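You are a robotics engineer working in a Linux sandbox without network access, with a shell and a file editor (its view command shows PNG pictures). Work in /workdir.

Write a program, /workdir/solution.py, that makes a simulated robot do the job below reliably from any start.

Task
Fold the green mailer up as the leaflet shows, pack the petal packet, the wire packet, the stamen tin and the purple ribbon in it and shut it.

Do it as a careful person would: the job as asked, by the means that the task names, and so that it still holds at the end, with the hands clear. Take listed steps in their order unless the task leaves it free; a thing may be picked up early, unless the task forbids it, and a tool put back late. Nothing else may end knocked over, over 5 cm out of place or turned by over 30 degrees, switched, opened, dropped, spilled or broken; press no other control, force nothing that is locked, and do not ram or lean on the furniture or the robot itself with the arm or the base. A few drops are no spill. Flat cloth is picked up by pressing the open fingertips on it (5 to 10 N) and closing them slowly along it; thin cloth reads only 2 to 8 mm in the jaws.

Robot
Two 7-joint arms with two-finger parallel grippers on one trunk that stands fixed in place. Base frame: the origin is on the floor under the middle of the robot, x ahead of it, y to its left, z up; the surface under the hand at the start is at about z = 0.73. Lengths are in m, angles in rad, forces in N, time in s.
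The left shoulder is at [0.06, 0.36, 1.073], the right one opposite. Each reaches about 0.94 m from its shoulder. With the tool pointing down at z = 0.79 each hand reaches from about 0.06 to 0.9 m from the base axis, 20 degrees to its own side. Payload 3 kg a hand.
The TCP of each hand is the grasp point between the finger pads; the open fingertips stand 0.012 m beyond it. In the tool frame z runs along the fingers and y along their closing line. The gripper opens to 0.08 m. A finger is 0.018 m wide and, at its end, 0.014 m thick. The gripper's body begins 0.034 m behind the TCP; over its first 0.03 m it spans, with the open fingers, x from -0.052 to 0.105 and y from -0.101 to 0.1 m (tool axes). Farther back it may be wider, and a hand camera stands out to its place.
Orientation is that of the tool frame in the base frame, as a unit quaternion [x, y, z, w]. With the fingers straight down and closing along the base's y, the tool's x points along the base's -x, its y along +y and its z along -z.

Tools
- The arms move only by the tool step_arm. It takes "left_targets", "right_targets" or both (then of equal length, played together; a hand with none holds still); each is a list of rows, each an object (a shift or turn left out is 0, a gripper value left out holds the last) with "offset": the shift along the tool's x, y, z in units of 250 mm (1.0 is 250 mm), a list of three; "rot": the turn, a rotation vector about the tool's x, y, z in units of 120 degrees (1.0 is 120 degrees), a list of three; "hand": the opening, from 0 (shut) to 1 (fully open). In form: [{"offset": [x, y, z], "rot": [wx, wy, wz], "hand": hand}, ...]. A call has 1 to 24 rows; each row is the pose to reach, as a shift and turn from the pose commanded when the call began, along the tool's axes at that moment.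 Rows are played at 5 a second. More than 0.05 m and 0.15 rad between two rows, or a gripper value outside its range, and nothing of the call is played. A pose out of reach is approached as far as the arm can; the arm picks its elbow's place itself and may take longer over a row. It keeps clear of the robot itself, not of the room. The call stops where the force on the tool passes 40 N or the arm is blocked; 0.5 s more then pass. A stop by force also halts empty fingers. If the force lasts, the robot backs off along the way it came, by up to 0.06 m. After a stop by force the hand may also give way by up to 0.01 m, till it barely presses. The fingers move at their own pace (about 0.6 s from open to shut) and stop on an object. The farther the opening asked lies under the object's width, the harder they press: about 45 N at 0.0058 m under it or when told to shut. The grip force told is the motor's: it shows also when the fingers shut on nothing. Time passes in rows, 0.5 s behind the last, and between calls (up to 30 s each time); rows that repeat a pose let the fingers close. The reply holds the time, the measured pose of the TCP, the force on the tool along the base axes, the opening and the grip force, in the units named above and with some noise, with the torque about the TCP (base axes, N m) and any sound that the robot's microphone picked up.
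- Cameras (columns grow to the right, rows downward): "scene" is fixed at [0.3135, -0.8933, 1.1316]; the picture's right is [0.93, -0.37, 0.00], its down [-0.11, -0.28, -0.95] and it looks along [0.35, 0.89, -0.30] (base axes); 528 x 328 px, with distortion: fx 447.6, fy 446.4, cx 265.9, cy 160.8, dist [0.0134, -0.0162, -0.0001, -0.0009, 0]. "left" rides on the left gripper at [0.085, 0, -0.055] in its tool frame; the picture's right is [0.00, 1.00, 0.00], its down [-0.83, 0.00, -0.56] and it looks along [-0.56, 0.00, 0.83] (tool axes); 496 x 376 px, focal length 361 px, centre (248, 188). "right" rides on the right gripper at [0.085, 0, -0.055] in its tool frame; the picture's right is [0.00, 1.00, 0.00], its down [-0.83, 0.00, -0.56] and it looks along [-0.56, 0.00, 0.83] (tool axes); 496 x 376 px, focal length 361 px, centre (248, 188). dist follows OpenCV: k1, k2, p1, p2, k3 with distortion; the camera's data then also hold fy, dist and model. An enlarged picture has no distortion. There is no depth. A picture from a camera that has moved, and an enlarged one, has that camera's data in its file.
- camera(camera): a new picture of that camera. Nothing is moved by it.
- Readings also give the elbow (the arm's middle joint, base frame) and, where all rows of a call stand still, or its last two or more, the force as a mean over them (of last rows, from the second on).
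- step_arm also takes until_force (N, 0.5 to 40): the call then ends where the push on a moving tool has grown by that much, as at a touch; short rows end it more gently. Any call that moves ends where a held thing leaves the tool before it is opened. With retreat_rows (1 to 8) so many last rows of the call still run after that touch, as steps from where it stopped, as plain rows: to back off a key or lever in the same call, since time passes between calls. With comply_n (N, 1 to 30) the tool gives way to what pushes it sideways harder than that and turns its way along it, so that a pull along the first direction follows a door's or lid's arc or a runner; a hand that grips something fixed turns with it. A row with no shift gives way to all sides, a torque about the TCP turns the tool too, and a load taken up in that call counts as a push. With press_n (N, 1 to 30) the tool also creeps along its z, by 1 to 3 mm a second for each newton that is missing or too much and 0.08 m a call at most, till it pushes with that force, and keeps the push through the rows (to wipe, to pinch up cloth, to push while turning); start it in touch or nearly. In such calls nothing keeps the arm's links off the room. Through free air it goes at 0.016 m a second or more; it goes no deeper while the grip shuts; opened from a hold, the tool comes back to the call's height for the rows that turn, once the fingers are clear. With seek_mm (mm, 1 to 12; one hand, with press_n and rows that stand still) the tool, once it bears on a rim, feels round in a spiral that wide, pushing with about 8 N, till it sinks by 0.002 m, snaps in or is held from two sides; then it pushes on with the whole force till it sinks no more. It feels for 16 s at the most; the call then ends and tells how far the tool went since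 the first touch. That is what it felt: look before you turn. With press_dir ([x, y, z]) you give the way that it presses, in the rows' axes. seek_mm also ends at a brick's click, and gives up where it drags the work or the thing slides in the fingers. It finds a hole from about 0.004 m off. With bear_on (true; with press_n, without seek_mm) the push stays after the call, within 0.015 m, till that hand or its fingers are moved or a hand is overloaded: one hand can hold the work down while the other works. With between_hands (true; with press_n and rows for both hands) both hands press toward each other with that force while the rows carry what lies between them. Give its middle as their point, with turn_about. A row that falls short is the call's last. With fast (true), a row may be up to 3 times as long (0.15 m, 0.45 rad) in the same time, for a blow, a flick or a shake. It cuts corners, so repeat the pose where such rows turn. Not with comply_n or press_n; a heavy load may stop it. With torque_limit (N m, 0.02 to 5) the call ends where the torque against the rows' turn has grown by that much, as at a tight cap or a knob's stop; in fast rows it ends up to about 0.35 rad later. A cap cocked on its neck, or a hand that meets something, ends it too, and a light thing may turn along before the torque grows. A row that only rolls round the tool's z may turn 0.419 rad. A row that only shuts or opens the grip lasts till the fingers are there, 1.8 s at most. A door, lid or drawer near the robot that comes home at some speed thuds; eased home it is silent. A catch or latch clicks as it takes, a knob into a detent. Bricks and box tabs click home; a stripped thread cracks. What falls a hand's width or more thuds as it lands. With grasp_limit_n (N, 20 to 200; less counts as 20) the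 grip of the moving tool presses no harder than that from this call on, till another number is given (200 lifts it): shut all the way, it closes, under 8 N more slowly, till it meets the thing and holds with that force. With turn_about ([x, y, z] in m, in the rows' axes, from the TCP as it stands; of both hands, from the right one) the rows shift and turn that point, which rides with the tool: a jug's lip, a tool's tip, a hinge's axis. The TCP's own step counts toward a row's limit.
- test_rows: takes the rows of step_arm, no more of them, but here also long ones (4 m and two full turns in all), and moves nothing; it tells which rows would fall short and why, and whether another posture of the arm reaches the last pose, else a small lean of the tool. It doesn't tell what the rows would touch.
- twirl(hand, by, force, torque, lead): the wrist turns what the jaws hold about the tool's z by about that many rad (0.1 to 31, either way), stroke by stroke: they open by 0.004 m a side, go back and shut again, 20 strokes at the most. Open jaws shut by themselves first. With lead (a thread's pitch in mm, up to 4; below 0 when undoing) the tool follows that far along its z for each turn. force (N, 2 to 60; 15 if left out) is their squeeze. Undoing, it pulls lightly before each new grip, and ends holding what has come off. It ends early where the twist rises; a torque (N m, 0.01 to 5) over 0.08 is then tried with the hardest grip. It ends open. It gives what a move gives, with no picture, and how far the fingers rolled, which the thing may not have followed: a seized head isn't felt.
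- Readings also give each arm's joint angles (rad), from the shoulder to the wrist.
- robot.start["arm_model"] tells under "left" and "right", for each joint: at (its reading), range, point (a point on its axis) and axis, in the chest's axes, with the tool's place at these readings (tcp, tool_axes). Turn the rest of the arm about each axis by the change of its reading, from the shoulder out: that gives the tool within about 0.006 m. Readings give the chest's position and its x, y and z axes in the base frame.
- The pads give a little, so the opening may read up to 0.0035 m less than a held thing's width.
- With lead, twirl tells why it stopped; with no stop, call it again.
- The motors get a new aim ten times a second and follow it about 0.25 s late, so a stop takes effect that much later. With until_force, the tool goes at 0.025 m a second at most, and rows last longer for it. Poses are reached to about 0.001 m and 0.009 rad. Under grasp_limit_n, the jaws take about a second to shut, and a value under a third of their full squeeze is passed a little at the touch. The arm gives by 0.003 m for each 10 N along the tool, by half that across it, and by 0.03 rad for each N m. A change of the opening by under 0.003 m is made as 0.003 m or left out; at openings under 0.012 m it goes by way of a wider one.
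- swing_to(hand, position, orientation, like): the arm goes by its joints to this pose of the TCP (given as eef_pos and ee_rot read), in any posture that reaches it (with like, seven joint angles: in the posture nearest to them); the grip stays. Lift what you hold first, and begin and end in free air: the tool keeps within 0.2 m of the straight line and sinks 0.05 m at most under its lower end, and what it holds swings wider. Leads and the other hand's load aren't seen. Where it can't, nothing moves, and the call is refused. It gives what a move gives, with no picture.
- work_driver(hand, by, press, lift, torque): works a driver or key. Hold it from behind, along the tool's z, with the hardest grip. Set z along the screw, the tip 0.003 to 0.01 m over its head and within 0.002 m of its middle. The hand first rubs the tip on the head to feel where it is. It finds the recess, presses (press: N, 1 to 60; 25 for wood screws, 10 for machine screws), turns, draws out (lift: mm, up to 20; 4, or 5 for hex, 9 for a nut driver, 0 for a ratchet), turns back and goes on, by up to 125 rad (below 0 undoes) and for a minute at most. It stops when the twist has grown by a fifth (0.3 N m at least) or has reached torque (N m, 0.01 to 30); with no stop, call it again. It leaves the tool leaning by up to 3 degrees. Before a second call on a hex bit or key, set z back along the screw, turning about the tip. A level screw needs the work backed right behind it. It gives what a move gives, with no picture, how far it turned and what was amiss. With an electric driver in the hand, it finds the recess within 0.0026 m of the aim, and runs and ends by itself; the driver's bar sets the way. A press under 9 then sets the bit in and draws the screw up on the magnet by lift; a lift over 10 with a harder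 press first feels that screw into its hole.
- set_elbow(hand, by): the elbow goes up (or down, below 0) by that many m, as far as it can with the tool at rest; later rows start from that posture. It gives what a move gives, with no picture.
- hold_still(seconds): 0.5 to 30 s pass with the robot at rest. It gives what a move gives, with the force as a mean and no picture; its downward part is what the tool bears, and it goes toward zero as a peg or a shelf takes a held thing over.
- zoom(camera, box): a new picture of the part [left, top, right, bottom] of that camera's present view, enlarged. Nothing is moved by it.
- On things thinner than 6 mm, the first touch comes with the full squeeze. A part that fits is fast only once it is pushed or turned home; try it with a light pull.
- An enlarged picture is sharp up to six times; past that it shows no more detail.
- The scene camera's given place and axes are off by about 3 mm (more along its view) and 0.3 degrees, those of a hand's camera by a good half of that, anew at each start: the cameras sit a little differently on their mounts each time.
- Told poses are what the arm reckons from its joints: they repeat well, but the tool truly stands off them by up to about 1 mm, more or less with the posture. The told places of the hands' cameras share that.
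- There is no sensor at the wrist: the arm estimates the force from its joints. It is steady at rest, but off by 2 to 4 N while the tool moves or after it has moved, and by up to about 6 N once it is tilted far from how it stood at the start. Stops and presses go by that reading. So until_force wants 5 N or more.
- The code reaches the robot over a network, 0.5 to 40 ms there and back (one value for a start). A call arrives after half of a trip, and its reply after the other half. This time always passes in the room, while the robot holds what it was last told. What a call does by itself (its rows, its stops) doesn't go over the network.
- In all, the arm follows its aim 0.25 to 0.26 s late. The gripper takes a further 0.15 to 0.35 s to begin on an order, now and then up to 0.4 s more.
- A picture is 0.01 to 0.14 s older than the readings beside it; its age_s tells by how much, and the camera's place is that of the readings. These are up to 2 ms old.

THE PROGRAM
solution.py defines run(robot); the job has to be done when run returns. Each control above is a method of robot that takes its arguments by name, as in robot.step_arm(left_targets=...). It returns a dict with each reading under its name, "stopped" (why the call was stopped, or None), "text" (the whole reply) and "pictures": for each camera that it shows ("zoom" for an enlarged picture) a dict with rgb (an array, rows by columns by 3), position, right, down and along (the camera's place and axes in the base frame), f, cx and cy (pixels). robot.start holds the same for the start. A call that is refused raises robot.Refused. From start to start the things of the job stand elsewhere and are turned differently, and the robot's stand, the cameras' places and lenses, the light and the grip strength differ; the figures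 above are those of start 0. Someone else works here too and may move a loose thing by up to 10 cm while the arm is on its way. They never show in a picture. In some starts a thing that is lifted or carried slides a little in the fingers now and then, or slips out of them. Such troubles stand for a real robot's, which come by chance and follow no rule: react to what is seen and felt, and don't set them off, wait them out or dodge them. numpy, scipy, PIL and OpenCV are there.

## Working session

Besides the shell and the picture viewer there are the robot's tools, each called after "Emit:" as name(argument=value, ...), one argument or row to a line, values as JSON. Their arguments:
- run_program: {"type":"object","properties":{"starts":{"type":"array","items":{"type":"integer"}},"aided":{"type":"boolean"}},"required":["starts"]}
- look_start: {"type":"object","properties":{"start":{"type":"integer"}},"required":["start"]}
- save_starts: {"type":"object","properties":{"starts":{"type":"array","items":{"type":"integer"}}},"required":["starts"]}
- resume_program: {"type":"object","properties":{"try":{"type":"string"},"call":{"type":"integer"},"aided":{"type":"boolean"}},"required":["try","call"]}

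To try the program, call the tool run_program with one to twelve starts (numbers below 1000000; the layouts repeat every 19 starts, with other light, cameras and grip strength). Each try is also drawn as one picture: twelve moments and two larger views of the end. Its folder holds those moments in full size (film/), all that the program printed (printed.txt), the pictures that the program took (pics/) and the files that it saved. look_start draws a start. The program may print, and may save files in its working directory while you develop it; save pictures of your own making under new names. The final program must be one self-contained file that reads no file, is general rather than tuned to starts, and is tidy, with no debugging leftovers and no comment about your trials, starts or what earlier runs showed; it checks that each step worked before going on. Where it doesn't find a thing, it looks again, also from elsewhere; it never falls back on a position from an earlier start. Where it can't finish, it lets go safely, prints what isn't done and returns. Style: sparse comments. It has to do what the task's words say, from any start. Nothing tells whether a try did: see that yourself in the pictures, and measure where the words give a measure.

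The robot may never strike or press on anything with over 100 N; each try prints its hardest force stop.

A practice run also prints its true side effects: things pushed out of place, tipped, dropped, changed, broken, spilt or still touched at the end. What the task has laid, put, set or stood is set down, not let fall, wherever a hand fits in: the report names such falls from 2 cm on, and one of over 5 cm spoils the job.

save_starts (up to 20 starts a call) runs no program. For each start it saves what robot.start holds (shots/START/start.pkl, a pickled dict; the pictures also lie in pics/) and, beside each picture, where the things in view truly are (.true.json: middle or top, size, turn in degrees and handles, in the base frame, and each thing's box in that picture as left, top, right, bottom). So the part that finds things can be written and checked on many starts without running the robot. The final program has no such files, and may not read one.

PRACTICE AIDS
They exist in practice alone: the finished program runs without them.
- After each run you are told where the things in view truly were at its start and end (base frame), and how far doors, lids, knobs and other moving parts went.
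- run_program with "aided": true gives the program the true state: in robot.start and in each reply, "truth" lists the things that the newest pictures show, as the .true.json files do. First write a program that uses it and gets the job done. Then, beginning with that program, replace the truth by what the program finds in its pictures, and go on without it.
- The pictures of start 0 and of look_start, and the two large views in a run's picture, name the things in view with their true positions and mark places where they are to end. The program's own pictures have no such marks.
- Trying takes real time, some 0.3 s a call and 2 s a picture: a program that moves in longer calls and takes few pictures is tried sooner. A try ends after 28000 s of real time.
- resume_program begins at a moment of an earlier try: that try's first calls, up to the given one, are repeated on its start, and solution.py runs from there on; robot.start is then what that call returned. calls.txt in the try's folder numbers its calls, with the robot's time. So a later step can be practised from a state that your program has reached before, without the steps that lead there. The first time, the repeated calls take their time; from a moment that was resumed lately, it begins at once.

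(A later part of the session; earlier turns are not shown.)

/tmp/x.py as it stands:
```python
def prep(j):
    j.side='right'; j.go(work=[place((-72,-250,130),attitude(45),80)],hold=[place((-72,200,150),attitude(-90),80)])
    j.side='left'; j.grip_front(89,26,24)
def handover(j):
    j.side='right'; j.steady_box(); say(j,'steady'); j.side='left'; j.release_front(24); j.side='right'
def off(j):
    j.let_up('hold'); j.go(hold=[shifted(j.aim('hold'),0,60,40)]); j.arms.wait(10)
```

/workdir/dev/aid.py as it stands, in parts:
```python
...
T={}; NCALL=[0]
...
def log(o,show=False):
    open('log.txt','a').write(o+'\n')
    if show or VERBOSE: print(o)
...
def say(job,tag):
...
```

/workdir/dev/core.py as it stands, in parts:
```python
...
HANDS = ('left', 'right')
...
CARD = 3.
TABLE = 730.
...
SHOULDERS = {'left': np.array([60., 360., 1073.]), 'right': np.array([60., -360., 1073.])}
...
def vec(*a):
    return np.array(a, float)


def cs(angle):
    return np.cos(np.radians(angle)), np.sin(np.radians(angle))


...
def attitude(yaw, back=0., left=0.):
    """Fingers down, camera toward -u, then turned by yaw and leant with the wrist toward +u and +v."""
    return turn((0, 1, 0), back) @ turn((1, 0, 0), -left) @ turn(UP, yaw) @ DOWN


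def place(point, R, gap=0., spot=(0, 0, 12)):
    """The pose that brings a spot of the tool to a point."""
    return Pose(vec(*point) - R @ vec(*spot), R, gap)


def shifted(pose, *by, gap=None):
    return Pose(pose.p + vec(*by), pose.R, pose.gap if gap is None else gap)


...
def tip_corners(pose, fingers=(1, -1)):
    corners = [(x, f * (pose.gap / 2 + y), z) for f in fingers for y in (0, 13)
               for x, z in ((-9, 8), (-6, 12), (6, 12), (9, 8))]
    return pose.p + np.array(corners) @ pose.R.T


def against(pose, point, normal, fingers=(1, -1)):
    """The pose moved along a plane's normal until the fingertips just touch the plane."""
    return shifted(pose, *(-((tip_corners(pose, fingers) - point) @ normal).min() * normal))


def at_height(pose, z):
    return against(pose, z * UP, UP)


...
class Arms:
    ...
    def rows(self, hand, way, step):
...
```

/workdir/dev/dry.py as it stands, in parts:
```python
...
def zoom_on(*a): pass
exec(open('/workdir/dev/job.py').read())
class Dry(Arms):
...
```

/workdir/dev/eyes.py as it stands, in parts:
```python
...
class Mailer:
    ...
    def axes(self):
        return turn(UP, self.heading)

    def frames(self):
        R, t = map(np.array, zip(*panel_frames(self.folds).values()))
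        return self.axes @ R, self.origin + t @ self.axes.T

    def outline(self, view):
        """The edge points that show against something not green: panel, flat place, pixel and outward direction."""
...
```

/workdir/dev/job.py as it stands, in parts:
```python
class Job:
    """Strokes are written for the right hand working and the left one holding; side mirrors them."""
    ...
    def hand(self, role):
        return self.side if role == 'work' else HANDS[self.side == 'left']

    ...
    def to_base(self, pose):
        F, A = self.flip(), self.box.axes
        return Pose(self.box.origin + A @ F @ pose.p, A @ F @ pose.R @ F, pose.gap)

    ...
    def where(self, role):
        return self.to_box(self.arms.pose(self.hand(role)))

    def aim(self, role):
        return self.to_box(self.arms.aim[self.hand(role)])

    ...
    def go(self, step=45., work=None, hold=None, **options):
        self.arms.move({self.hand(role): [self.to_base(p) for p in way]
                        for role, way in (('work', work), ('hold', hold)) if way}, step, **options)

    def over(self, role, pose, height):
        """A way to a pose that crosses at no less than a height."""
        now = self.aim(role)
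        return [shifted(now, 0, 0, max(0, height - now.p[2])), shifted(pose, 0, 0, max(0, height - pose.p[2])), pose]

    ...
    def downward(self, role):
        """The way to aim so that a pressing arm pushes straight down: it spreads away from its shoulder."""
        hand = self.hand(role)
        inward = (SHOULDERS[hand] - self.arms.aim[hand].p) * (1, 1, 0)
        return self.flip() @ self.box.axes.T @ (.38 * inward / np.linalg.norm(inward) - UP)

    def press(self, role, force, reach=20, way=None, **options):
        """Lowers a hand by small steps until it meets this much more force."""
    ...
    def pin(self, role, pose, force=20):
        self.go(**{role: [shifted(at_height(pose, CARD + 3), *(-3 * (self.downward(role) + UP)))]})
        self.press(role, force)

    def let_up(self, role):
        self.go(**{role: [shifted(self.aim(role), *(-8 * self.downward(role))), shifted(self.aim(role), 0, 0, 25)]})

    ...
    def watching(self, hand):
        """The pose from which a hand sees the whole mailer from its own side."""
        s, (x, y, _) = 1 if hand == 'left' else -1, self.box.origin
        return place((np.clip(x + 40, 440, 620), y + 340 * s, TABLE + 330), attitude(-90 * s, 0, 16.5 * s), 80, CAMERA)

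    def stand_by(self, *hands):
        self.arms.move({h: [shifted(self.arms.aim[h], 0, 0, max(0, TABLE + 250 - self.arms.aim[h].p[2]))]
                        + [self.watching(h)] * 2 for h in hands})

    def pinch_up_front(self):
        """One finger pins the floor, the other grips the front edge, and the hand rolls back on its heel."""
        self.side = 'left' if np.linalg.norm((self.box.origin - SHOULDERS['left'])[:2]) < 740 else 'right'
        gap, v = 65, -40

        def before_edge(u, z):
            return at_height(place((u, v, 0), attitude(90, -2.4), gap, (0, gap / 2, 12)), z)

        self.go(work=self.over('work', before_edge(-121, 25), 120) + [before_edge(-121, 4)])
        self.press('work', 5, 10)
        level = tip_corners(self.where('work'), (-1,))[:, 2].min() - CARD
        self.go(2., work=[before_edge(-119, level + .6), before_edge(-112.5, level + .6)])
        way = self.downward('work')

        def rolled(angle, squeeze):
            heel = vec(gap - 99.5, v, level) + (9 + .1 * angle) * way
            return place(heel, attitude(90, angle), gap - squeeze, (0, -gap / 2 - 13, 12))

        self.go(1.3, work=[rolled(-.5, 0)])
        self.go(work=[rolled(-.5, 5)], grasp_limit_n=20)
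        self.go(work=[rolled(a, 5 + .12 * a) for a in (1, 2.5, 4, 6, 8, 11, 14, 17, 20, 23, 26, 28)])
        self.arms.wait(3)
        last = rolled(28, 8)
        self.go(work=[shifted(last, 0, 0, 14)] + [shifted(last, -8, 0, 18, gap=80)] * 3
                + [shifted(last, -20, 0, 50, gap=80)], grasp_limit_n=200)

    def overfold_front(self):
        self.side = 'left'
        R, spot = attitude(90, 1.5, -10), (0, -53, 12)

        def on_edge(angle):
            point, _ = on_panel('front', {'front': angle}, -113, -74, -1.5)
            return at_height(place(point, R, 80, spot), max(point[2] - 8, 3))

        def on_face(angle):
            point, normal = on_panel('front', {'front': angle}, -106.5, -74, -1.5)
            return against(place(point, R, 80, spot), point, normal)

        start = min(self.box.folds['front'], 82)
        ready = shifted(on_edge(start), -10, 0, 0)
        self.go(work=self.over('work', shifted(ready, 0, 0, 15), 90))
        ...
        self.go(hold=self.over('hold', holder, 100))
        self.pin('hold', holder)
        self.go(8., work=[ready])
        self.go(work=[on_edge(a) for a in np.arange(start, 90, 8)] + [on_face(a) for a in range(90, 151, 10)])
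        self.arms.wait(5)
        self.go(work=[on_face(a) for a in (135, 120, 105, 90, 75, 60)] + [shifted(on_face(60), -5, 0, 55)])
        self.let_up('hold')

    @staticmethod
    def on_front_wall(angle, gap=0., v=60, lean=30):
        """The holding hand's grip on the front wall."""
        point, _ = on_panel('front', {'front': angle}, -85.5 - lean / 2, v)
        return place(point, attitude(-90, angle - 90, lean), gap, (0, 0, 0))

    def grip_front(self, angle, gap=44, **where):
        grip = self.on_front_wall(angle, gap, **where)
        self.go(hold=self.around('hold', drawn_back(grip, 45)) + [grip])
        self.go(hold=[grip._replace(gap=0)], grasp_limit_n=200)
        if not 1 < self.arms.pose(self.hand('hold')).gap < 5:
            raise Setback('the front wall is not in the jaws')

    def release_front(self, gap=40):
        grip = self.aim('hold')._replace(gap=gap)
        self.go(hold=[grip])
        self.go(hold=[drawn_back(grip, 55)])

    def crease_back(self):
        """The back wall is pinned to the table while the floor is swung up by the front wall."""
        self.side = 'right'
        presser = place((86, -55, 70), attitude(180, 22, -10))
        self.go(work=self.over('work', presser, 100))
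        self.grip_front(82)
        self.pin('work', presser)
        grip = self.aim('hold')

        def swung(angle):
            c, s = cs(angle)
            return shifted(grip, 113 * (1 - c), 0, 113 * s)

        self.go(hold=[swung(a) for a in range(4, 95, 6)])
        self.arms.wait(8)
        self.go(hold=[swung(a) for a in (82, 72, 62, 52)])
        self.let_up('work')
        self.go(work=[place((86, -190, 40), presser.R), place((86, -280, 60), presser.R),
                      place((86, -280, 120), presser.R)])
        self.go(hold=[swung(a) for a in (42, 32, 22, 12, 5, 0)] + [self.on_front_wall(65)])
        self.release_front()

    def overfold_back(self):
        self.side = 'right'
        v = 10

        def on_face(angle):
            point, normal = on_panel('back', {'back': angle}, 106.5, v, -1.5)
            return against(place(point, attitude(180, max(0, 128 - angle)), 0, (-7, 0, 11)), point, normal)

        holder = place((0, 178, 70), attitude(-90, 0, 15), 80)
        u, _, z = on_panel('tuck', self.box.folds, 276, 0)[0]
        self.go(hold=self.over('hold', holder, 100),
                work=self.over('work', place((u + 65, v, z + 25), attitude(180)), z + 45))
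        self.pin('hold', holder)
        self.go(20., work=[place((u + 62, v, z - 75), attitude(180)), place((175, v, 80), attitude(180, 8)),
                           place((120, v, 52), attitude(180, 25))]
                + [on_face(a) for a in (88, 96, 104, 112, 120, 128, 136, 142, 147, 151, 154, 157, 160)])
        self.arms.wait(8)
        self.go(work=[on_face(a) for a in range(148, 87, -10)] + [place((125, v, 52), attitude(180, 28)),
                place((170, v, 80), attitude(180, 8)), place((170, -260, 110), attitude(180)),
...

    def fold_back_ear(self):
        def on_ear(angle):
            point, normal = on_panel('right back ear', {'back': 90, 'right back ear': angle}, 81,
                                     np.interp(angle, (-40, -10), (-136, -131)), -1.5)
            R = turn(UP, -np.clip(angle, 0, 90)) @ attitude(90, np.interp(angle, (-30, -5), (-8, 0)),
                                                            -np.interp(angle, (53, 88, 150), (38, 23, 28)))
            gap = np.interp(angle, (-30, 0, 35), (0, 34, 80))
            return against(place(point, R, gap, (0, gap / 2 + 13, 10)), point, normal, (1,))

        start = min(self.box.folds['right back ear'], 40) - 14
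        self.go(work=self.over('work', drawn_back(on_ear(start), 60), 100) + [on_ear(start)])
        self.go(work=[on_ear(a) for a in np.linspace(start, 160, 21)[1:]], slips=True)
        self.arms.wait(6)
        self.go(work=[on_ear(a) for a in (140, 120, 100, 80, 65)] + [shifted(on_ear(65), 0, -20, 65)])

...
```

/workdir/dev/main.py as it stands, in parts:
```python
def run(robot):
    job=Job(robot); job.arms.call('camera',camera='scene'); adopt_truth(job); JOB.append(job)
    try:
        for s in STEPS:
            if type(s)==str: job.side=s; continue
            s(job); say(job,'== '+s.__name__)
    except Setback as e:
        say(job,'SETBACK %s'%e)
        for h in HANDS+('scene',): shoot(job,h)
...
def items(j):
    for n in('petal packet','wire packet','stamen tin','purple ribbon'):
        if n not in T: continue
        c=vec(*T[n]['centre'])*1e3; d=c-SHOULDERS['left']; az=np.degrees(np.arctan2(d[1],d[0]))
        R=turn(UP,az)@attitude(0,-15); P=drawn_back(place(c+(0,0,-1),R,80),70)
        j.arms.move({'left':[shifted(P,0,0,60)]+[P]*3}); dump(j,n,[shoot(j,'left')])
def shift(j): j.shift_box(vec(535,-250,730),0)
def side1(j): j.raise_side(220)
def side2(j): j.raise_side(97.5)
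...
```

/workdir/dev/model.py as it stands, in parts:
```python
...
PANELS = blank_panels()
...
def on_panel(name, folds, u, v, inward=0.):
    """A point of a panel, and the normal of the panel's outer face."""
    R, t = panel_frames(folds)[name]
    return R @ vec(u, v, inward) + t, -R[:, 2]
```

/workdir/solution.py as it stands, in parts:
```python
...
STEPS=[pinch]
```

Emit:
resume_program(
  try="057_start10",
  call=10,
  aided=true,
)

```text
start 10: the program ran to its end; ended at 28 s after 17 calls; force stops 0; side effects: parcel is still touched; parcel front is still touched; picture: runs/058_start10/film.png
truly, at the start (base frame, m): green mailer middle [0.482, -0.216, 0.731], turned -56.0 degrees; petal packet middle [0.577, 0.074, 0.745], turned 171.0 degrees; green mailer inside top [0.485, -0.214, 0.733], turned -56.0 degrees; wire packet middle [0.59, 0.158, 0.744], turned 171.0 degrees; stamen tin middle [0.716, 0.052, 0.745], turned 81.0 degrees; purple ribbon middle [0.729, 0.136, 0.745], turned -99.0 degrees; green mailer right outer wall middle [0.551, -0.32, 0.731], turned to -0.0 degrees (shut 90.0, open 0.0); parts board middle [0.643, 0.104, 0.733], turned 81.0 degrees; green mailer right front ear middle [0.477, -0.36, 0.731], turned to -0.0 degrees (shut 90.0, open 0.0); green mailer right wall top middle [0.569, -0.347, 0.731], turned to 0.0 degrees (shut 90.0, open 0.0); green mailer right inner wall middle [0.587, -0.373, 0.731], turned to 0.0 degrees (shut 90.0, open 0.0); green mailer front wall middle [0.411, -0.263, 0.731], turned to 0.0 degrees (shut 90.0, open 0.0); green mailer right back ear middle [0.617, -0.267, 0.731], turned to 0.0 degrees (shut 90.0, open 0.0); green mailer back wall middle [0.553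, -0.168, 0.731], turned to -0.0 degrees (shut 90.0, open 0.0); green mailer left lid wing middle [0.565, -0.033, 0.731], turned to 0.0 degrees (shut 90.0, open 0.0); green mailer right lid wing middle [0.682, -0.209, 0.731], turned to 0.0 degrees (shut 90.0, open 0.0)
truly, at the end (base frame, m): green mailer middle [0.484, -0.215, 0.731], turned -56.0 degrees; petal packet middle [0.577, 0.074, 0.745], turned 171.0 degrees; green mailer inside top [0.487, -0.213, 0.733], turned -56.0 degrees; wire packet middle [0.59, 0.158, 0.744], turned 171.0 degrees; stamen tin middle [0.716, 0.052, 0.745], turned 81.0 degrees; purple ribbon middle [0.729, 0.136, 0.745], turned -99.0 degrees; green mailer front wall middle [0.413, -0.262, 0.735], turned to 7.3 degrees (shut 90.0, open 0.0); green mailer left front ear middle [0.349, -0.164, 0.735], turned to 0.0 degrees (shut 90.0, open 0.0); green mailer left outer wall middle [0.415, -0.111, 0.732], turned to 0.4 degrees (shut 90.0, open 0.0); green mailer left wall top middle [0.397, -0.084, 0.732], turned to -0.0 degrees (shut 90.0, open 0.0); green mailer right front ear middle [0.479, -0.359, 0.735], turned to 0.0 degrees (shut 90.0, open 0.0); green mailer left inner wall middle [0.379, -0.058, 0.732], turned to -0.0 degrees (shut 90.0, open 0.0); green mailer back wall middle [0.555, -0.167, 0.732], turned to -0.0 degrees (shut 90.0, open 0.0); green mailer left back ear middle [0.489, -0.071, 0.731], turned to 0.0 degrees (shut 90.0, open 0.0); green mailer right outer wall middle [0.554, -0.319, 0.732], turned to 0.0 degrees (shut 90.0, open 0.0); green mailer right wall top middle [0.571, -0.346, 0.732], turned to -0.0 degrees (shut 90.0, open 0.0)
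truly, parts that move: green mailer right outer wall turns from 90 (shut) to 0 (open) degrees: -0 at the start, -0 to -0 on the way, 0 at the end; green mailer right front ear turns from 90 (shut) to 0 (open) degrees: -0 at the start, -0 to -0 on the way, 0 at the end; green mailer right wall top turns from 90 (shut) to 0 (open) degrees: 0 at the start, 0 to 0 on the way, -0 at the end; green mailer right inner wall turns from 90 (shut) to 0 (open) degrees: 0 at the start, 0 to 0 on the way, 0 at the end; green mailer front wall turns from 90 (shut) to 0 (open) degrees: 0 at the start, 0 to 7.3 on the way, 7.3 at the end; green mailer right back ear turns from 90 (shut) to 0 (open) degrees: 0 at the start, 0 to 0 on the way, 0 at the end; green mailer back wall turns from 90 (shut) to 0 (open) degrees: -0 at the start, -0 to -0 on the way, -0 at the end; green mailer left lid wing turns from 90 (shut) to 0 (open) degrees: 0 at the start, 0 to 0 on the way, 0 at the end
[2]   pinch t=13 L[0,-1,2] off(0.1,0.0,0.1) 
[3]   press t=14 L[1,-2,2] off(0.1,0.0,0.1) 
[4]   press t=14 L[1,-2,3] off(0.1,0.0,0.1) 
[5]   press t=15 L[0,-3,5] off(0.1,0.0,0.1) 
[6]   press t=16 L[0,-2,7] off(0.1,0.0,0.1) 
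   level 0.2 front tip u -121.2 z 0.3 rear u -56.4 z 3.2 gap 64.9 ff 0.1
[8]   pinch t=18 L[0,-1,0] off(2.5,-0.5,0.0) 
   edge front tip u -112.7 z 0.3 rear u -48.0 z 3.5 gap 64.9 ff 0.0
[10]   pinch t=20 L[1,0,21] off(2.6,-0.3,-0.0) 
   pressed front tip u -113.0 z 0.6 rear u -48.1 z 2.7 gap 65.1 ff 0.5
[12]   pinch t=26 L[1,0,22]w64.0/10N off(2.5,-0.3,-0.1) 
   pinched front tip u -112.4 z 0.7 rear u -48.6 z 2.7 gap 64.0 ff 10.3
[14]   pinch t=27 L[0,1,22]w64.0/9N off(2.6,-0.3,-0.0) front=4
   2.5 front tip u -112.4 z 4.3 rear u -48.6 z 2.6 gap 64.0 ff 9.7
[16]   pinch t=28 L[-2,-1,18]w63.8/9N off(2.5,-0.3,-0.0) front=7
   6 front tip u -111.6 z 8.2 rear u -48.4 z 2.2 gap 63.8 ff 9.4
[17] == pinch t=28 L[-2,-1,18]w63.8/9N off(2.5,-0.3,-0.0)
```

```bash
cd /workdir; dev/last 6 3 496 .7
```

```text
(no output)
```

View /tmp/s.png

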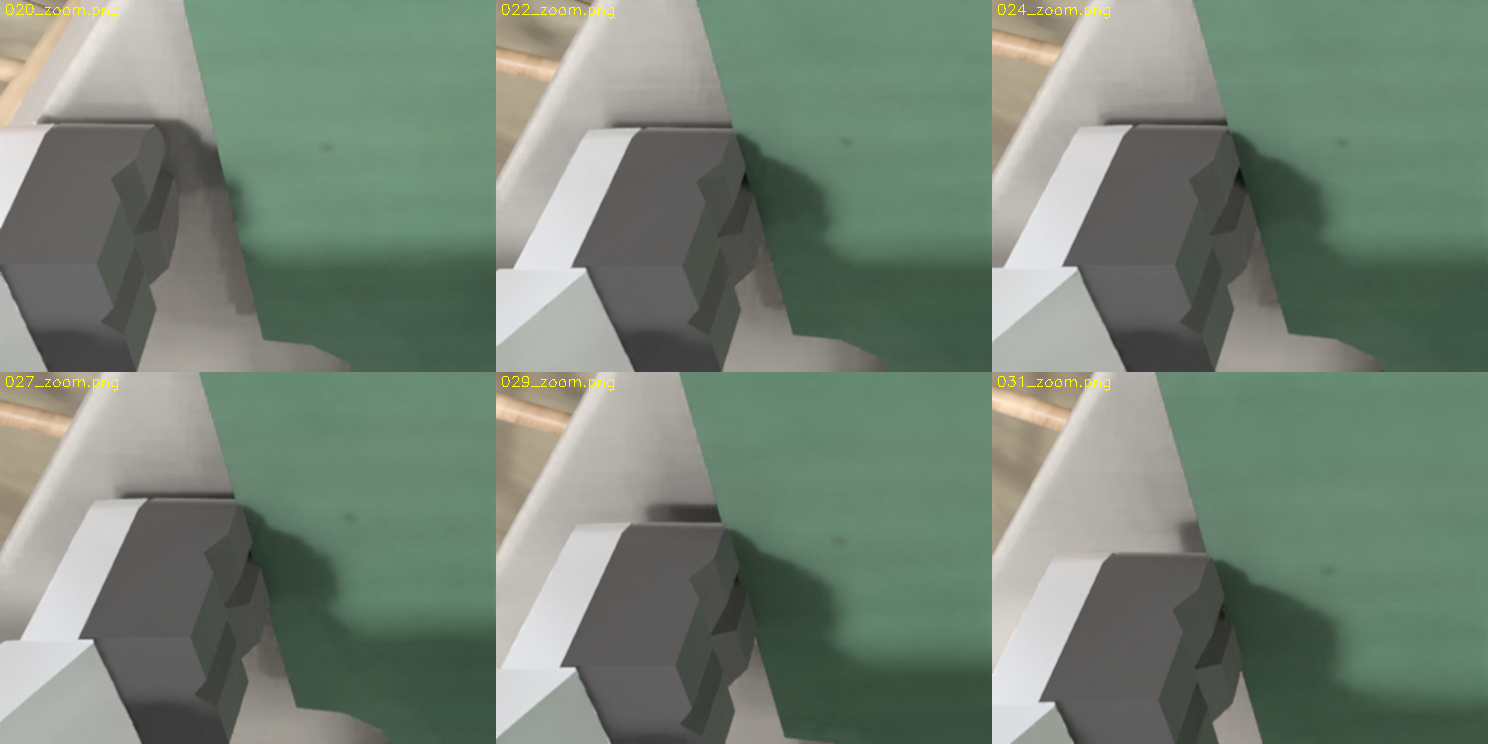

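```bash
cd /workdir; python3 - <<'E'
s=open('dev/job.py').read()
a=s.index('    def pinch_up_front'); b=s.index('    @staticmethod\n    def on_front_wall')
s=s[:a]+'''    def pinch_up_front(self):
        """One finger pins the floor, the other grips the front edge, and the hand rolls back on its heel."""
        self.side = 'left' if np.linalg.norm((self.box.origin - SHOULDERS['left'])[:2]) < 740 else 'right'
        gap, v = 65, -40

        def before_edge(u, z):
            return at_height(place((u, v, 0), attitude(90, -2.4), gap, (0, gap / 2, 12)), z)

        self.go(work=self.over('work', before_edge(-121, 25), 120) + [before_edge(-121, 4)])
        self.press('work', 5, 10)
        level = tip_corners(self.where('work'), (-1,))[:, 2].min() - CARD
        self.go(1.5, work=[before_edge(-119, level + 1), before_edge(-112.5, level + 1)])
        way = self.downward('work')

        def rolled(angle, squeeze):
            heel = vec(gap - 99.5, v, level) + (9 + .1 * angle) * way
            return place(heel, attitude(90, angle), gap - squeeze, (0, -gap / 2 - 13, 12))

        self.go(1.3, work=[rolled(-.3, 0)])
        self.go(work=[rolled(-.3, 5)], grasp_limit_n=20)
        self.go(work=[rolled(a, 5 + .12 * a) for a in [.3] * 7 + [1, 1.7, 2.5, 4, 6, 8, 11, 14, 17, 20, 23, 26, 28]])
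        self.arms.wait(3)
        last = rolled(28, 8)
        self.go(work=[shifted(last, 0, 0, 20)] * 2 + [shifted(last, -8, 0, 26, gap=80)] * 3
                + [shifted(last, -20, 0, 55, gap=80)], grasp_limit_n=200)

    def hold_by_side(self):
        """The holding hand pins the side panel, clear of the ears."""
        holder = place((0, 178, 70), attitude(-90, 0, 15), 80)
        self.go(hold=self.over('hold', holder, 120))
        self.pin('hold', holder)

    def overfold_front(self, v=PV):
        self.side = 'left'

        def on_edge(angle):
            point, _ = on_panel('front', {'front': angle}, -113, v, -1.5)
            gap = np.interp(angle, (30, 70), (10, 80))
            return at_height(place(point, attitude(90, 1.5, -10), gap, (0, -gap / 2 - 13, 12)), max(point[2] - 8, 3))

        def on_face(angle):
            point, normal = on_panel('front', {'front': angle}, -106.5, v, -1.5)
            return against(place(point, attitude(90, 1.5, -10), 80, (0, -53, 12)), point, normal)

        start = min(self.box.folds['front'], 82)
        ready = shifted(on_edge(start), -10, 0, 0)
        self.go(work=self.over('work', shifted(ready, 0, 0, 15), 90))
        self.hold_by_side()
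        self.go(8., work=[ready])
        self.go(work=[on_edge(a) for a in np.arange(start, 90, 6)] + [on_face(a) for a in range(90, 151, 10)])
        self.arms.wait(5)
        self.go(work=[on_face(a) for a in (135, 120, 105, 90, 75, 60)] + [shifted(on_face(60), -5, 0, 55)])
        self.let_up('hold')

'''.replace('PV','25')+s[b:]
a=s.index('    def crease_back'); b=s.index('    def fold_back_ear')
s=s[:a]+'''    def crease_back(self):
        """The lid is pinned to the table while the floor is swung over it by the front wall."""
        def swung(angle):
            c, s = cs(angle)
            return shifted(self.on_front_wall(max(82, angle - 6)), 113 * (1 - c), 0, 114 * s)

        presser = place((150, -60, 70), attitude(180, 12, -15))
        self.go(work=self.over('work', presser, 100))
        self.pin('work', presser)
        self.go(hold=[swung(a) for a in range(0, 109, 6)])
        self.arms.wait(8)
        self.go(hold=[swung(a) for a in range(100, 59, -8)])
        self.let_up('work')
        self.stand_by(self.side)
        self.go(hold=[swung(a) for a in (52, 42, 32, 22, 12, 5, 0)] + [self.on_front_wall(65)])

    def overfold_back(self):
        self.side = 'right'
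        v = 10

        def on_face(angle):
            point, normal = on_panel('back', {'back': angle}, 106.5, v, -1.5)
            return against(place(point, attitude(180, max(0, 128 - angle)), 0, (-7, 0, 11)), point, normal)

        u, _, z = on_panel('tuck', self.box.folds, 276, 0)[0]
        u = max(u, 110)
        self.hold_by_side()
        self.go(work=self.over('work', place((u + 65, v, z + 25), attitude(180)), z + 45))
        self.go(20., work=[place((u + 62, v, z - 75), attitude(180)), place((175, v, 80), attitude(180, 8)),
                           place((120, v, 52), attitude(180, 25))]
                + [on_face(a) for a in (88, 96, 104, 112, 120, 128, 136, 142, 147, 151, 154, 157, 160)])
        self.arms.wait(8)
        self.go(work=[on_face(a) for a in range(148, 87, -10)] + [place((125, v, 52), attitude(180, 28)),
                place((170, v, 80), attitude(180, 8)), place((170, v, 250), attitude(180))])
        self.let_up('hold')

    def shift_box(self, origin):
        """Slides the mailer by the front wall and squares it up: sideways first, then forward or back."""
        grip, start, way = self.on_front_wall(85), (self.box.origin.copy(), self.box.heading), []
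        for t in np.linspace(0, 1, 9):
            self.box.origin = start[0] + (origin - start[0]) * (t * t, min(1, 2 * t), 0)
            self.box.heading = start[1] * (1 - t)
            way.append(self.to_base(shifted(grip, 0, 0, 3 * (0 < t < 1))))
        self.arms.move({self.hand('hold'): way}, 20)

'''+s[b:]
open('dev/job.py','w').write(s)
E
cat > dev/sv.py <<'E'
class Dry(Arms):
    def __init__(s):
        s.aim={}; s.log=[]; s.sounds=Always(); s.reply={'left_finger_force':0,'right_finger_force':0}
    def pose(s,h): return s.aim[h]._replace(gap=max(3,s.aim[h].gap))
    def force(s,h): return vec(0,0,0)
    def wait(s,t): pass
    def move(s,ways,step=45.,**k):
        plan={h:s.rows(h,w,45) for h,w in ways.items()}; n=max(map(len,plan.values()))
        for i in range(n):
            for h,r in plan.items(): s.aim[h]=r[min(i,len(r)-1)]
            s.log.append(dict(s.aim))
class Always(list):
    def __contains__(s,x): return True
def dryjob(x,y,h,**folds):
    j=Job.__new__(Job); j.arms=Dry(); j.box=Mailer((x,y,TABLE),h); j.side='right'; j.press=lambda *a,**k:None
    j.box.folds.update({k.replace('_',' '):v for k,v in folds.items()})
    j.arms.aim={h:j.watching(h) for h in HANDS}; return j
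def dist(a,b): return max(np.linalg.norm(a[h].p-b[h].p)+3*np.degrees(Rotation.from_matrix(a[h].R.T@b[h].R).magnitude()) for h in HANDS)
def probe(job,rows):
    for lim in range(30,400,10):
        keep=[rows[0]]
        for r,nx in zip(rows,rows[1:]):
            if dist(nx,keep[-1])>lim and r is not keep[-1]: keep.append(r)
        keep.append(rows[-1])
        if len(keep)<=24: break
    t={}
    for h in HANDS:
        p,R,_=job.arms.aim[h]
        t[h+'_targets']=[{'offset':(R.T@(r[h].p-p)/250).tolist(),'rot':(np.degrees(Rotation.from_matrix(R.T@r[h].R).as_rotvec())/120).tolist(),'hand':float(np.clip(r[h].gap/80,0,1))} for r in keep]
    try: txt=job.arms.robot.test_rows(**t)['text']
    except job.arms.robot.Refused as e: txt='REFUSED %s'%e
    return txt,keep
def survey(job,tag,cases,fn,**folds):
    out=[]
    for name,(x,y,h) in cases.items():
        j=dryjob(x,y,h,**folds); fn(j); txt,keep=probe(job,j.arms.log)
        log('%s %s: %s'%(tag,name,txt.replace('\n',' | ')))
        m=re.findall(r'(left|right) hand.*?row (\d+): ([^;]*); short by ([\d.]+) m and ([\d.]+)',txt)
        if m or 'REFUSED' in txt:
            out.append('%s:'%name+(','.join('%s %s %d/%d@%s'%(h[0].upper(),why.split()[-1]+('-other' if 'other' in why else ''),float(d)*1e3,float(a)*57,str((j.box.axes.T@(keep[int(r)-1][h].p-j.box.origin)).round().astype(int).tolist()).replace(' ','')) for h,r,why,d,a in m) or txt[:60]))
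    print(tag,'=>',' | '.join(out) or 'ok')
def run(robot):
    job=Job(robot); job.box=Mailer((480,-200,TABLE),0); job.stand_by(*HANDS)
    for s in STEPS: s(job)
E
python3 - <<'E'
import json
P=json.load(open('/workdir/dev/poses.json'))
open('/workdir/dev/sv.py','a').write('LAY='+str({i:(round(x*1e3),round(y*1e3),round(h)) for i,(x,y,h) in enumerate(P)})+'\n')
E
cat > dev/x6.py <<'E'
def s1(job):
    L=dict(LAY,a=(380,-200,35),b=(480,-250,40),c=(350,-150,-20),d=(600,-280,20))
    survey(job,'pinch',L,Job.pinch_up_front)
    survey(job,'of+25',L,lambda j:j.overfold_front(25),front=14)
    survey(job,'of-25',L,lambda j:j.overfold_front(-25),front=14)
    survey(job,'grip',L,lambda j:j.grip_front(82),front=82)
    C={'%d,%d'%(x,y):(x,y,0) for x in(350,400,520,545) for y in(-200,-255)}
    survey(job,'crease',C,lambda j:(j.grip_front(82),j.crease_back()),front=82)
    survey(job,'ob',C,Job.overfold_back,front=31,back=55)
    survey(job,'of2',C,Job.overfold_front,front=31,back=90)
E
cat dev/sv.py dev/x6.py > /tmp/x.py; dev/b s1 /tmp/x.py
```

```text
(no output)
```

Emit:
run_program(
  starts=[0],
  aided=true,
)

```text
start 0: the program ran to its end; ended at 8 s after 117 calls; force stops 0; side effects: none; picture: runs/059_start0/film.png
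truly, at the start (base frame, m): green mailer middle [0.522, -0.161, 0.731], turned -87.0 degrees; petal packet middle [0.67, 0.237, 0.745], turned 120.0 degrees; green mailer inside top [0.526, -0.161, 0.733], turned -87.0 degrees; wire packet middle [0.743, 0.28, 0.744], turned 120.0 degrees; stamen tin middle [0.741, 0.117, 0.745], turned 30.0 degrees; purple ribbon middle [0.814, 0.16, 0.745], turned -150.0 degrees; green mailer right back ear middle [0.613, -0.273, 0.731], turned to 0.0 degrees (shut 90.0, open 0.0); green mailer right lid wing middle [0.698, -0.257, 0.731], turned to 0.0 degrees (shut 90.0, open 0.0); green mailer back wall middle [0.608, -0.156, 0.731], turned to -0.0 degrees (shut 90.0, open 0.0); green mailer right outer wall middle [0.529, -0.286, 0.731], turned to -0.0 degrees (shut 90.0, open 0.0); green mailer lid middle [0.691, -0.151, 0.731], turned to -0.0 degrees (shut 90.0, open 0.0); green mailer right wall top middle [0.531, -0.318, 0.731], turned to 0.0 degrees (shut 90.0, open 0.0); green mailer right inner wall middle [0.533, -0.35, 0.731], turned to 0.0 degrees (shut 90.0, open 0.0); green mailer tuck flap middle [0.771, -0.146, 0.731], turned to -0.0 degrees (shut 90.0, open 0.0); green mailer right front ear middle [0.445, -0.283, 0.731], turned to -0.0 degrees (shut 90.0, open 0.0); green mailer left lid wing middle [0.686, -0.045, 0.731], turned to 0.0 degrees (shut 90.0, open 0.0)
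truly, at the end (base frame, m): green mailer middle [0.522, -0.161, 0.731], turned -87.0 degrees; petal packet middle [0.67, 0.237, 0.745], turned 120.0 degrees; green mailer inside top [0.526, -0.161, 0.733], turned -87.0 degrees; wire packet middle [0.743, 0.28, 0.744], turned 120.0 degrees; stamen tin middle [0.741, 0.117, 0.745], turned 30.0 degrees; purple ribbon middle [0.814, 0.16, 0.745], turned -150.0 degrees; green mailer left inner wall middle [0.511, 0.028, 0.731], turned to 0.0 degrees (shut 90.0, open 0.0); green mailer left wall top middle [0.513, -0.004, 0.731], turned to 0.0 degrees (shut 90.0, open 0.0); green mailer left outer wall middle [0.515, -0.036, 0.731], turned to -0.0 degrees (shut 90.0, open 0.0); green mailer right inner wall middle [0.533, -0.35, 0.731], turned to 0.0 degrees (shut 90.0, open 0.0); green mailer left back ear middle [0.599, -0.039, 0.731], turned to 0.0 degrees (shut 90.0, open 0.0); green mailer right wall top middle [0.531, -0.318, 0.731], turned to 0.0 degrees (shut 90.0, open 0.0); green mailer left front ear middle [0.431, -0.049, 0.731], turned to -0.0 degrees (shut 90.0, open 0.0); green mailer right outer wall middle [0.529, -0.286, 0.731], turned to -0.0 degrees (shut 90.0, open 0.0); green mailer right front ear middle [0.445, -0.283, 0.731], turned to -0.0 degrees (shut 90.0, open 0.0); green mailer left lid wing middle [0.686, -0.045, 0.731], turned to 0.0 degrees (shut 90.0, open 0.0)
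truly, parts that move: green mailer right back ear turns from 90 (shut) to 0 (open) degrees: 0 at the start, 0 to 0 on the way, 0 at the end; green mailer right lid wing turns from 90 (shut) to 0 (open) degrees: 0 at the start, 0 to 0 on the way, 0 at the end; green mailer back wall turns from 90 (shut) to 0 (open) degrees: -0 at the start, -0 to -0 on the way, -0 at the end; green mailer right outer wall turns from 90 (shut) to 0 (open) degrees: -0 at the start, -0 to -0 on the way, -0 at the end; green mailer lid turns from 90 (shut) to 0 (open) degrees: -0 at the start, -0 to -0 on the way, -0 at the end; green mailer right wall top turns from 90 (shut) to 0 (open) degrees: 0 at the start, 0 to 0 on the way, 0 at the end; green mailer right inner wall turns from 90 (shut) to 0 (open) degrees: 0 at the start, 0 to 0 on the way, 0 at the end; green mailer tuck flap turns from 90 (shut) to 0 (open) degrees: -0 at the start, -0 to -0 on the way, -0 at the end
pinch => ok
of+25 => c:L arm-other 9/0@[-143,-23,111],R shoulder) 27/1@[28,-184,150] | d:L stretched 10/0@[-79,-23,54]
of-25 => c:R shoulder) 27/1@[28,-184,150]
grip => ok
crease => ok
ob => ok
of2 => 350,-255:L body 28/0@[-134,-23,50]
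```

```bash
cd /workdir; python3 - <<'E'
s=open('dev/main.py').read()
s=s.replace("def shift(j): j.shift_box(vec(535,-250,730),0)\n","""PL={}
def plan(j):
    R,t=j.box.frames(); X=np.vstack([np.c_[p.outline,0*p.outline[:,0]]@R[i].T+t[i] for i,p in enumerate(PANELS.values())])
    x=max(512,X[:,0].min()+85); y=min(T[n]['centre'][1]*1e3 for n in T if 'packet' in n or 'tin' in n or 'ribbon' in n)
    PL['a']=vec(min(x,X[:,0].max()-283),np.clip(j.box.origin[1]-10,-250,-200),TABLE); PL['b']=vec(x,np.clip(y-300,-260,-220),TABLE); log(str(PL))
def hoist(j):
    j.side='right'; j.grip_front(min(j.box.folds['front'],85)); j.shift_box(PL['a']); j.crease_back(); j.release_front()
def shift(j):
    j.side='right'; j.grip_front(85); j.shift_box(PL['b']); j.go(hold=[j.on_front_wall(88)])
""")
s=s.replace("s(job); say(job,'== '+s.__name__)","s(job); say(job,'== '+s.__name__)")
open('dev/main.py','w').write(s)
E
dev/b "calib,plan,J.pinch_up_front,snap,J.overfold_front,snap,hoist,snap,J.overfold_back,snap,J.overfold_front,snap,shift,snap1,J.fold_back_ear,J.fold_front_ear,snap1,J.release_front,snap,'left',grip,J.fold_back_ear,snap1,J.fold_front_ear,snap1,side1,J.lock_side,snap1,J.release_front,snap,'right',grip,side2,J.lock_side,J.release_front,snap,items"
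```

```text
(no output)
```

Emit:
run_program(
  starts=[3,6,10],
  aided=true,
)

```text
start 3: the program ran to its end; ended at 171 s after 90 calls; force stops 0; side effects: none; picture: runs/060_start3/film.png
truly, at the start (base frame, m): green mailer middle [0.59, -0.29, 0.731], turned -105.0 degrees; petal packet middle [0.742, 0.116, 0.745], turned -96.0 degrees; green mailer inside top [0.594, -0.291, 0.733], turned -105.0 degrees; wire packet middle [0.657, 0.125, 0.744], turned -96.0 degrees; stamen tin middle [0.755, 0.256, 0.745], turned 174.0 degrees; purple ribbon middle [0.671, 0.264, 0.745], turned -6.0 degrees; green mailer front wall middle [0.507, -0.268, 0.731], turned to 0.0 degrees (shut 90.0, open 0.0); green mailer left outer wall middle [0.621, -0.169, 0.731], turned to -0.0 degrees (shut 90.0, open 0.0); green mailer left front ear middle [0.538, -0.155, 0.731], turned to -0.0 degrees (shut 90.0, open 0.0); green mailer back wall middle [0.673, -0.311, 0.731], turned to -0.0 degrees (shut 90.0, open 0.0); green mailer left wall top middle [0.63, -0.137, 0.731], turned to 0.0 degrees (shut 90.0, open 0.0); green mailer left back ear middle [0.701, -0.198, 0.731], turned to 0.0 degrees (shut 90.0, open 0.0); green mailer right outer wall middle [0.558, -0.411, 0.731], turned to -0.0 degrees (shut 90.0, open 0.0); green mailer right front ear middle [0.479, -0.382, 0.731], turned to -0.0 degrees (shut 90.0, open 0.0); green mailer left inner wall middle [0.638, -0.107, 0.731], turned to 0.0 degrees (shut 90.0, open 0.0); green mailer right back ear middle [0.642, -0.425, 0.731], turned to 0.0 degrees (shut 90.0, open 0.0)
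truly, at the end (base frame, m): green mailer middle [0.538, -0.249, 0.731], turned -91.0 degrees; petal packet middle [0.742, 0.116, 0.745], turned -96.0 degrees; green mailer inside top [0.542, -0.249, 0.733], turned -91.0 degrees; wire packet middle [0.657, 0.125, 0.744], turned -96.0 degrees; stamen tin middle [0.755, 0.256, 0.745], turned 174.0 degrees; purple ribbon middle [0.671, 0.264, 0.745], turned -6.0 degrees; green mailer left front ear middle [0.46, -0.13, 0.744], turned to -1.3 degrees (shut 90.0, open 0.0); green mailer front wall middle [0.457, -0.248, 0.745], turned to 29.1 degrees (shut 90.0, open 0.0); green mailer left outer wall middle [0.541, -0.124, 0.732], turned to 0.1 degrees (shut 90.0, open 0.0); green mailer left wall top middle [0.541, -0.092, 0.732], turned to -0.4 degrees (shut 90.0, open 0.0); green mailer back wall middle [0.595, -0.25, 0.761], turned to 90.1 degrees (shut 90.0, open 0.0); green mailer left back ear middle [0.606, -0.135, 0.759], turned to -22.6 degrees (shut 90.0, open 0.0); green mailer left lid wing middle [0.595, -0.144, 0.845], turned to 0.2 degrees (shut 90.0, open 0.0); green mailer lid middle [0.593, -0.25, 0.844], turned to 1.6 degrees (shut 90.0, open 0.0); green mailer left inner wall middle [0.542, -0.06, 0.732], turned to 0.4 degrees (shut 90.0, open 0.0); green mailer right front ear middle [0.455, -0.365, 0.744], turned to -1.3 degrees (shut 90.0, open 0.0)
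truly, parts that move: green mailer front wall turns from 90 (shut) to 0 (open) degrees: 0 at the start, -3.8 to 135.6 on the way, 29.1 at the end; green mailer left outer wall turns from 90 (shut) to 0 (open) degrees: -0 at the start, -0 to 0.2 on the way, 0.1 at the end; green mailer left front ear turns from 90 (shut) to 0 (open) degrees: -0 at the start, -1.6 to -0 on the way, -1.3 at the end; green mailer back wall turns from 90 (shut) to 0 (open) degrees: -0 at the start, -0 to 154.2 on the way, 90.1 at the end; green mailer left wall top turns from 90 (shut) to 0 (open) degrees: 0 at the start, -0.5 to 0 on the way, -0.4 at the end; green mailer left back ear turns from 90 (shut) to 0 (open) degrees: 0 at the start, -50.7 to 0.2 on the way, -22.6 at the end; green mailer right outer wall turns from 90 (shut) to 0 (open) degrees: -0 at the start, -0 to 0.8 on the way, 0 at the end; green mailer right front ear turns from 90 (shut) to 0 (open) degrees: -0 at the start, -1.6 to -0 on the way, -1.3 at the end
[87] SETBACK the front wall is not in the jaws t=171 L[-1,1,-1]w0.0/33N off(0.3,-0.1,-0.1)

start 6: the program ran to its end; ended at 50 s after 34 calls; force stops 1, the hardest at 40 N; side effects: parcel right inner is still touched; picture: runs/060_start6/film.png
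truly, at the start (base frame, m): green mailer middle [0.364, -0.179, 0.731], turned -81.0 degrees; petal packet middle [0.659, 0.26, 0.745], turned -79.0 degrees; green mailer inside top [0.368, -0.178, 0.733], turned -81.0 degrees; wire packet middle [0.576, 0.243, 0.744], turned -79.0 degrees; stamen tin middle [0.631, 0.398, 0.745], turned -169.0 degrees; purple ribbon middle [0.548, 0.381, 0.745], turned 11.0 degrees; parts board middle [0.608, 0.311, 0.733], turned -169.0 degrees; green mailer left back ear middle [0.428, -0.049, 0.731], turned to 0.0 degrees (shut 90.0, open 0.0); green mailer left outer wall middle [0.344, -0.056, 0.731], turned to -0.0 degrees (shut 90.0, open 0.0); green mailer left wall top middle [0.338, -0.024, 0.731], turned to 0.0 degrees (shut 90.0, open 0.0); green mailer left inner wall middle [0.333, 0.008, 0.731], turned to 0.0 degrees (shut 90.0, open 0.0); green mailer left lid wing middle [0.515, -0.046, 0.731], turned to 0.0 degrees (shut 90.0, open 0.0); green mailer back wall middle [0.449, -0.165, 0.731], turned to -0.0 degrees (shut 90.0, open 0.0); green mailer left front ear middle [0.262, -0.077, 0.731], turned to -0.0 degrees (shut 90.0, open 0.0); green mailer lid middle [0.531, -0.151, 0.731], turned to -0.0 degrees (shut 90.0, open 0.0); green mailer front wall middle [0.28, -0.193, 0.731], turned to 0.0 degrees (shut 90.0, open 0.0)
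truly, at the end (base frame, m): green mailer middle [0.378, -0.176, 0.732], turned -85.0 degrees; petal packet middle [0.659, 0.26, 0.745], turned -79.0 degrees; green mailer inside top [0.382, -0.176, 0.733], turned -85.0 degrees; wire packet middle [0.576, 0.243, 0.744], turned -79.0 degrees; stamen tin middle [0.631, 0.398, 0.745], turned -169.0 degrees; purple ribbon middle [0.548, 0.381, 0.745], turned 11.0 degrees; green mailer right inner wall middle [0.395, -0.365, 0.731], turned to 0.4 degrees (shut 90.0, open 0.0); green mailer right wall top middle [0.392, -0.333, 0.732], turned to -0.4 degrees (shut 90.0, open 0.0); green mailer right outer wall middle [0.389, -0.301, 0.732], turned to 0.0 degrees (shut 90.0, open 0.0); green mailer front wall middle [0.293, -0.184, 0.735], turned to 6.1 degrees (shut 90.0, open 0.0); green mailer right front ear middle [0.305, -0.301, 0.734], turned to -0.0 degrees (shut 90.0, open 0.0); green mailer right back ear middle [0.472, -0.286, 0.732], turned to 0.5 degrees (shut 90.0, open 0.0); green mailer left front ear middle [0.283, -0.067, 0.734], turned to 0.0 degrees (shut 90.0, open 0.0); green mailer right lid wing middle [0.557, -0.266, 0.732], turned to 0.2 degrees (shut 90.0, open 0.0); green mailer back wall middle [0.463, -0.169, 0.732], turned to -0.0 degrees (shut 90.0, open 0.0); green mailer left outer wall middle [0.366, -0.052, 0.732], turned to 0.1 degrees (shut 90.0, open 0.0)
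truly, parts that move: green mailer left back ear turns from 90 (shut) to 0 (open) degrees: 0 at the start, 0 to 0 on the way, 0 at the end; green mailer left outer wall turns from 90 (shut) to 0 (open) degrees: -0 at the start, -0 to 0.1 on the way, 0.1 at the end; green mailer left wall top turns from 90 (shut) to 0 (open) degrees: 0 at the start, 0 to 0 on the way, -0 at the end; green mailer left inner wall turns from 90 (shut) to 0 (open) degrees: 0 at the start, 0 to 0 on the way, -0 at the end; green mailer left lid wing turns from 90 (shut) to 0 (open) degrees: 0 at the start, 0 to 0 on the way, 0 at the end; green mailer back wall turns from 90 (shut) to 0 (open) degrees: -0 at the start, -0 to -0 on the way, -0 at the end; green mailer left front ear turns from 90 (shut) to 0 (open) degrees: -0 at the start, -0 to -0 on the way, 0 at the end; green mailer lid turns from 90 (shut) to 0 (open) degrees: -0 at the start, -0 to -0 on the way, -0 at the end
[31] SETBACK a hand was stopped: stopped in row 7 (right hand): the force on the tool passed its limit at 40 N (the reading t=50 L[0,-1,0] R[1,-1,5] off(13.7,-1.2,-3.9)

start 10: the program ran to its end; ended at 69 s after 43 calls; force stops 0; side effects: none; picture: runs/060_start10/film.png
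truly, at the start (base frame, m): green mailer middle [0.482, -0.216, 0.731], turned -56.0 degrees; petal packet middle [0.577, 0.074, 0.745], turned 171.0 degrees; green mailer inside top [0.485, -0.214, 0.733], turned -56.0 degrees; wire packet middle [0.59, 0.158, 0.744], turned 171.0 degrees; stamen tin middle [0.716, 0.052, 0.745], turned 81.0 degrees; purple ribbon middle [0.729, 0.136, 0.745], turned -99.0 degrees; green mailer right outer wall middle [0.551, -0.32, 0.731], turned to -0.0 degrees (shut 90.0, open 0.0); parts board middle [0.643, 0.104, 0.733], turned 81.0 degrees; green mailer right front ear middle [0.477, -0.36, 0.731], turned to -0.0 degrees (shut 90.0, open 0.0); green mailer right wall top middle [0.569, -0.347, 0.731], turned to 0.0 degrees (shut 90.0, open 0.0); green mailer right inner wall middle [0.587, -0.373, 0.731], turned to 0.0 degrees (shut 90.0, open 0.0); green mailer front wall middle [0.411, -0.263, 0.731], turned to 0.0 degrees (shut 90.0, open 0.0); green mailer right back ear middle [0.617, -0.267, 0.731], turned to 0.0 degrees (shut 90.0, open 0.0); green mailer back wall middle [0.553, -0.168, 0.731], turned to -0.0 degrees (shut 90.0, open 0.0); green mailer left lid wing middle [0.565, -0.033, 0.731], turned to 0.0 degrees (shut 90.0, open 0.0); green mailer right lid wing middle [0.682, -0.209, 0.731], turned to 0.0 degrees (shut 90.0, open 0.0)
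truly, at the end (base frame, m): green mailer middle [0.491, -0.209, 0.732], turned -59.0 degrees; petal packet middle [0.577, 0.074, 0.745], turned 171.0 degrees; green mailer inside top [0.495, -0.207, 0.733], turned -59.0 degrees; wire packet middle [0.59, 0.158, 0.744], turned 171.0 degrees; stamen tin middle [0.716, 0.052, 0.745], turned 81.0 degrees; purple ribbon middle [0.729, 0.136, 0.745], turned -99.0 degrees; green mailer left front ear middle [0.359, -0.151, 0.732], turned to -0.0 degrees (shut 90.0, open 0.0); green mailer front wall middle [0.418, -0.253, 0.732], turned to 1.5 degrees (shut 90.0, open 0.0); green mailer left outer wall middle [0.428, -0.102, 0.732], turned to 0.1 degrees (shut 90.0, open 0.0); green mailer left wall top middle [0.412, -0.074, 0.732], turned to -0.1 degrees (shut 90.0, open 0.0); green mailer left inner wall middle [0.395, -0.046, 0.732], turned to -0.1 degrees (shut 90.0, open 0.0); green mailer right front ear middle [0.479, -0.353, 0.732], turned to 0.0 degrees (shut 90.0, open 0.0); green mailer left back ear middle [0.504, -0.066, 0.732], turned to -0.0 degrees (shut 90.0, open 0.0); green mailer back wall middle [0.565, -0.166, 0.732], turned to -0.0 degrees (shut 90.0, open 0.0); green mailer right outer wall middle [0.555, -0.317, 0.732], turned to 0.0 degrees (shut 90.0, open 0.0); green mailer right wall top middle [0.571, -0.345, 0.732], turned to -0.4 degrees (shut 90.0, open 0.0)
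truly, parts that move: green mailer right outer wall turns from 90 (shut) to 0 (open) degrees: -0 at the start, -0.1 to -0 on the way, 0 at the end; green mailer right front ear turns from 90 (shut) to 0 (open) degrees: -0 at the start, -0 to -0 on the way, 0 at the end; green mailer right wall top turns from 90 (shut) to 0 (open) degrees: 0 at the start, -0.5 to 0 on the way, -0.4 at the end; green mailer right inner wall turns from 90 (shut) to 0 (open) degrees: 0 at the start, 0 to 0.6 on the way, 0.4 at the end; green mailer front wall turns from 90 (shut) to 0 (open) degrees: 0 at the start, 0 to 1.5 on the way, 1.5 at the end; green mailer right back ear turns from 90 (shut) to 0 (open) degrees: 0 at the start, 0 to 0.3 on the way, 0.3 at the end; green mailer back wall turns from 90 (shut) to 0 (open) degrees: -0 at the start, -0.1 to -0 on the way, -0 at the end; green mailer left lid wing turns from 90 (shut) to 0 (open) degrees: 0 at the start, 0 to 0 on the way, 0 at the end
[40] SETBACK the left hand fell short t=69 L[2,-2,-1] off(0.0,0.0,-0.0)
```

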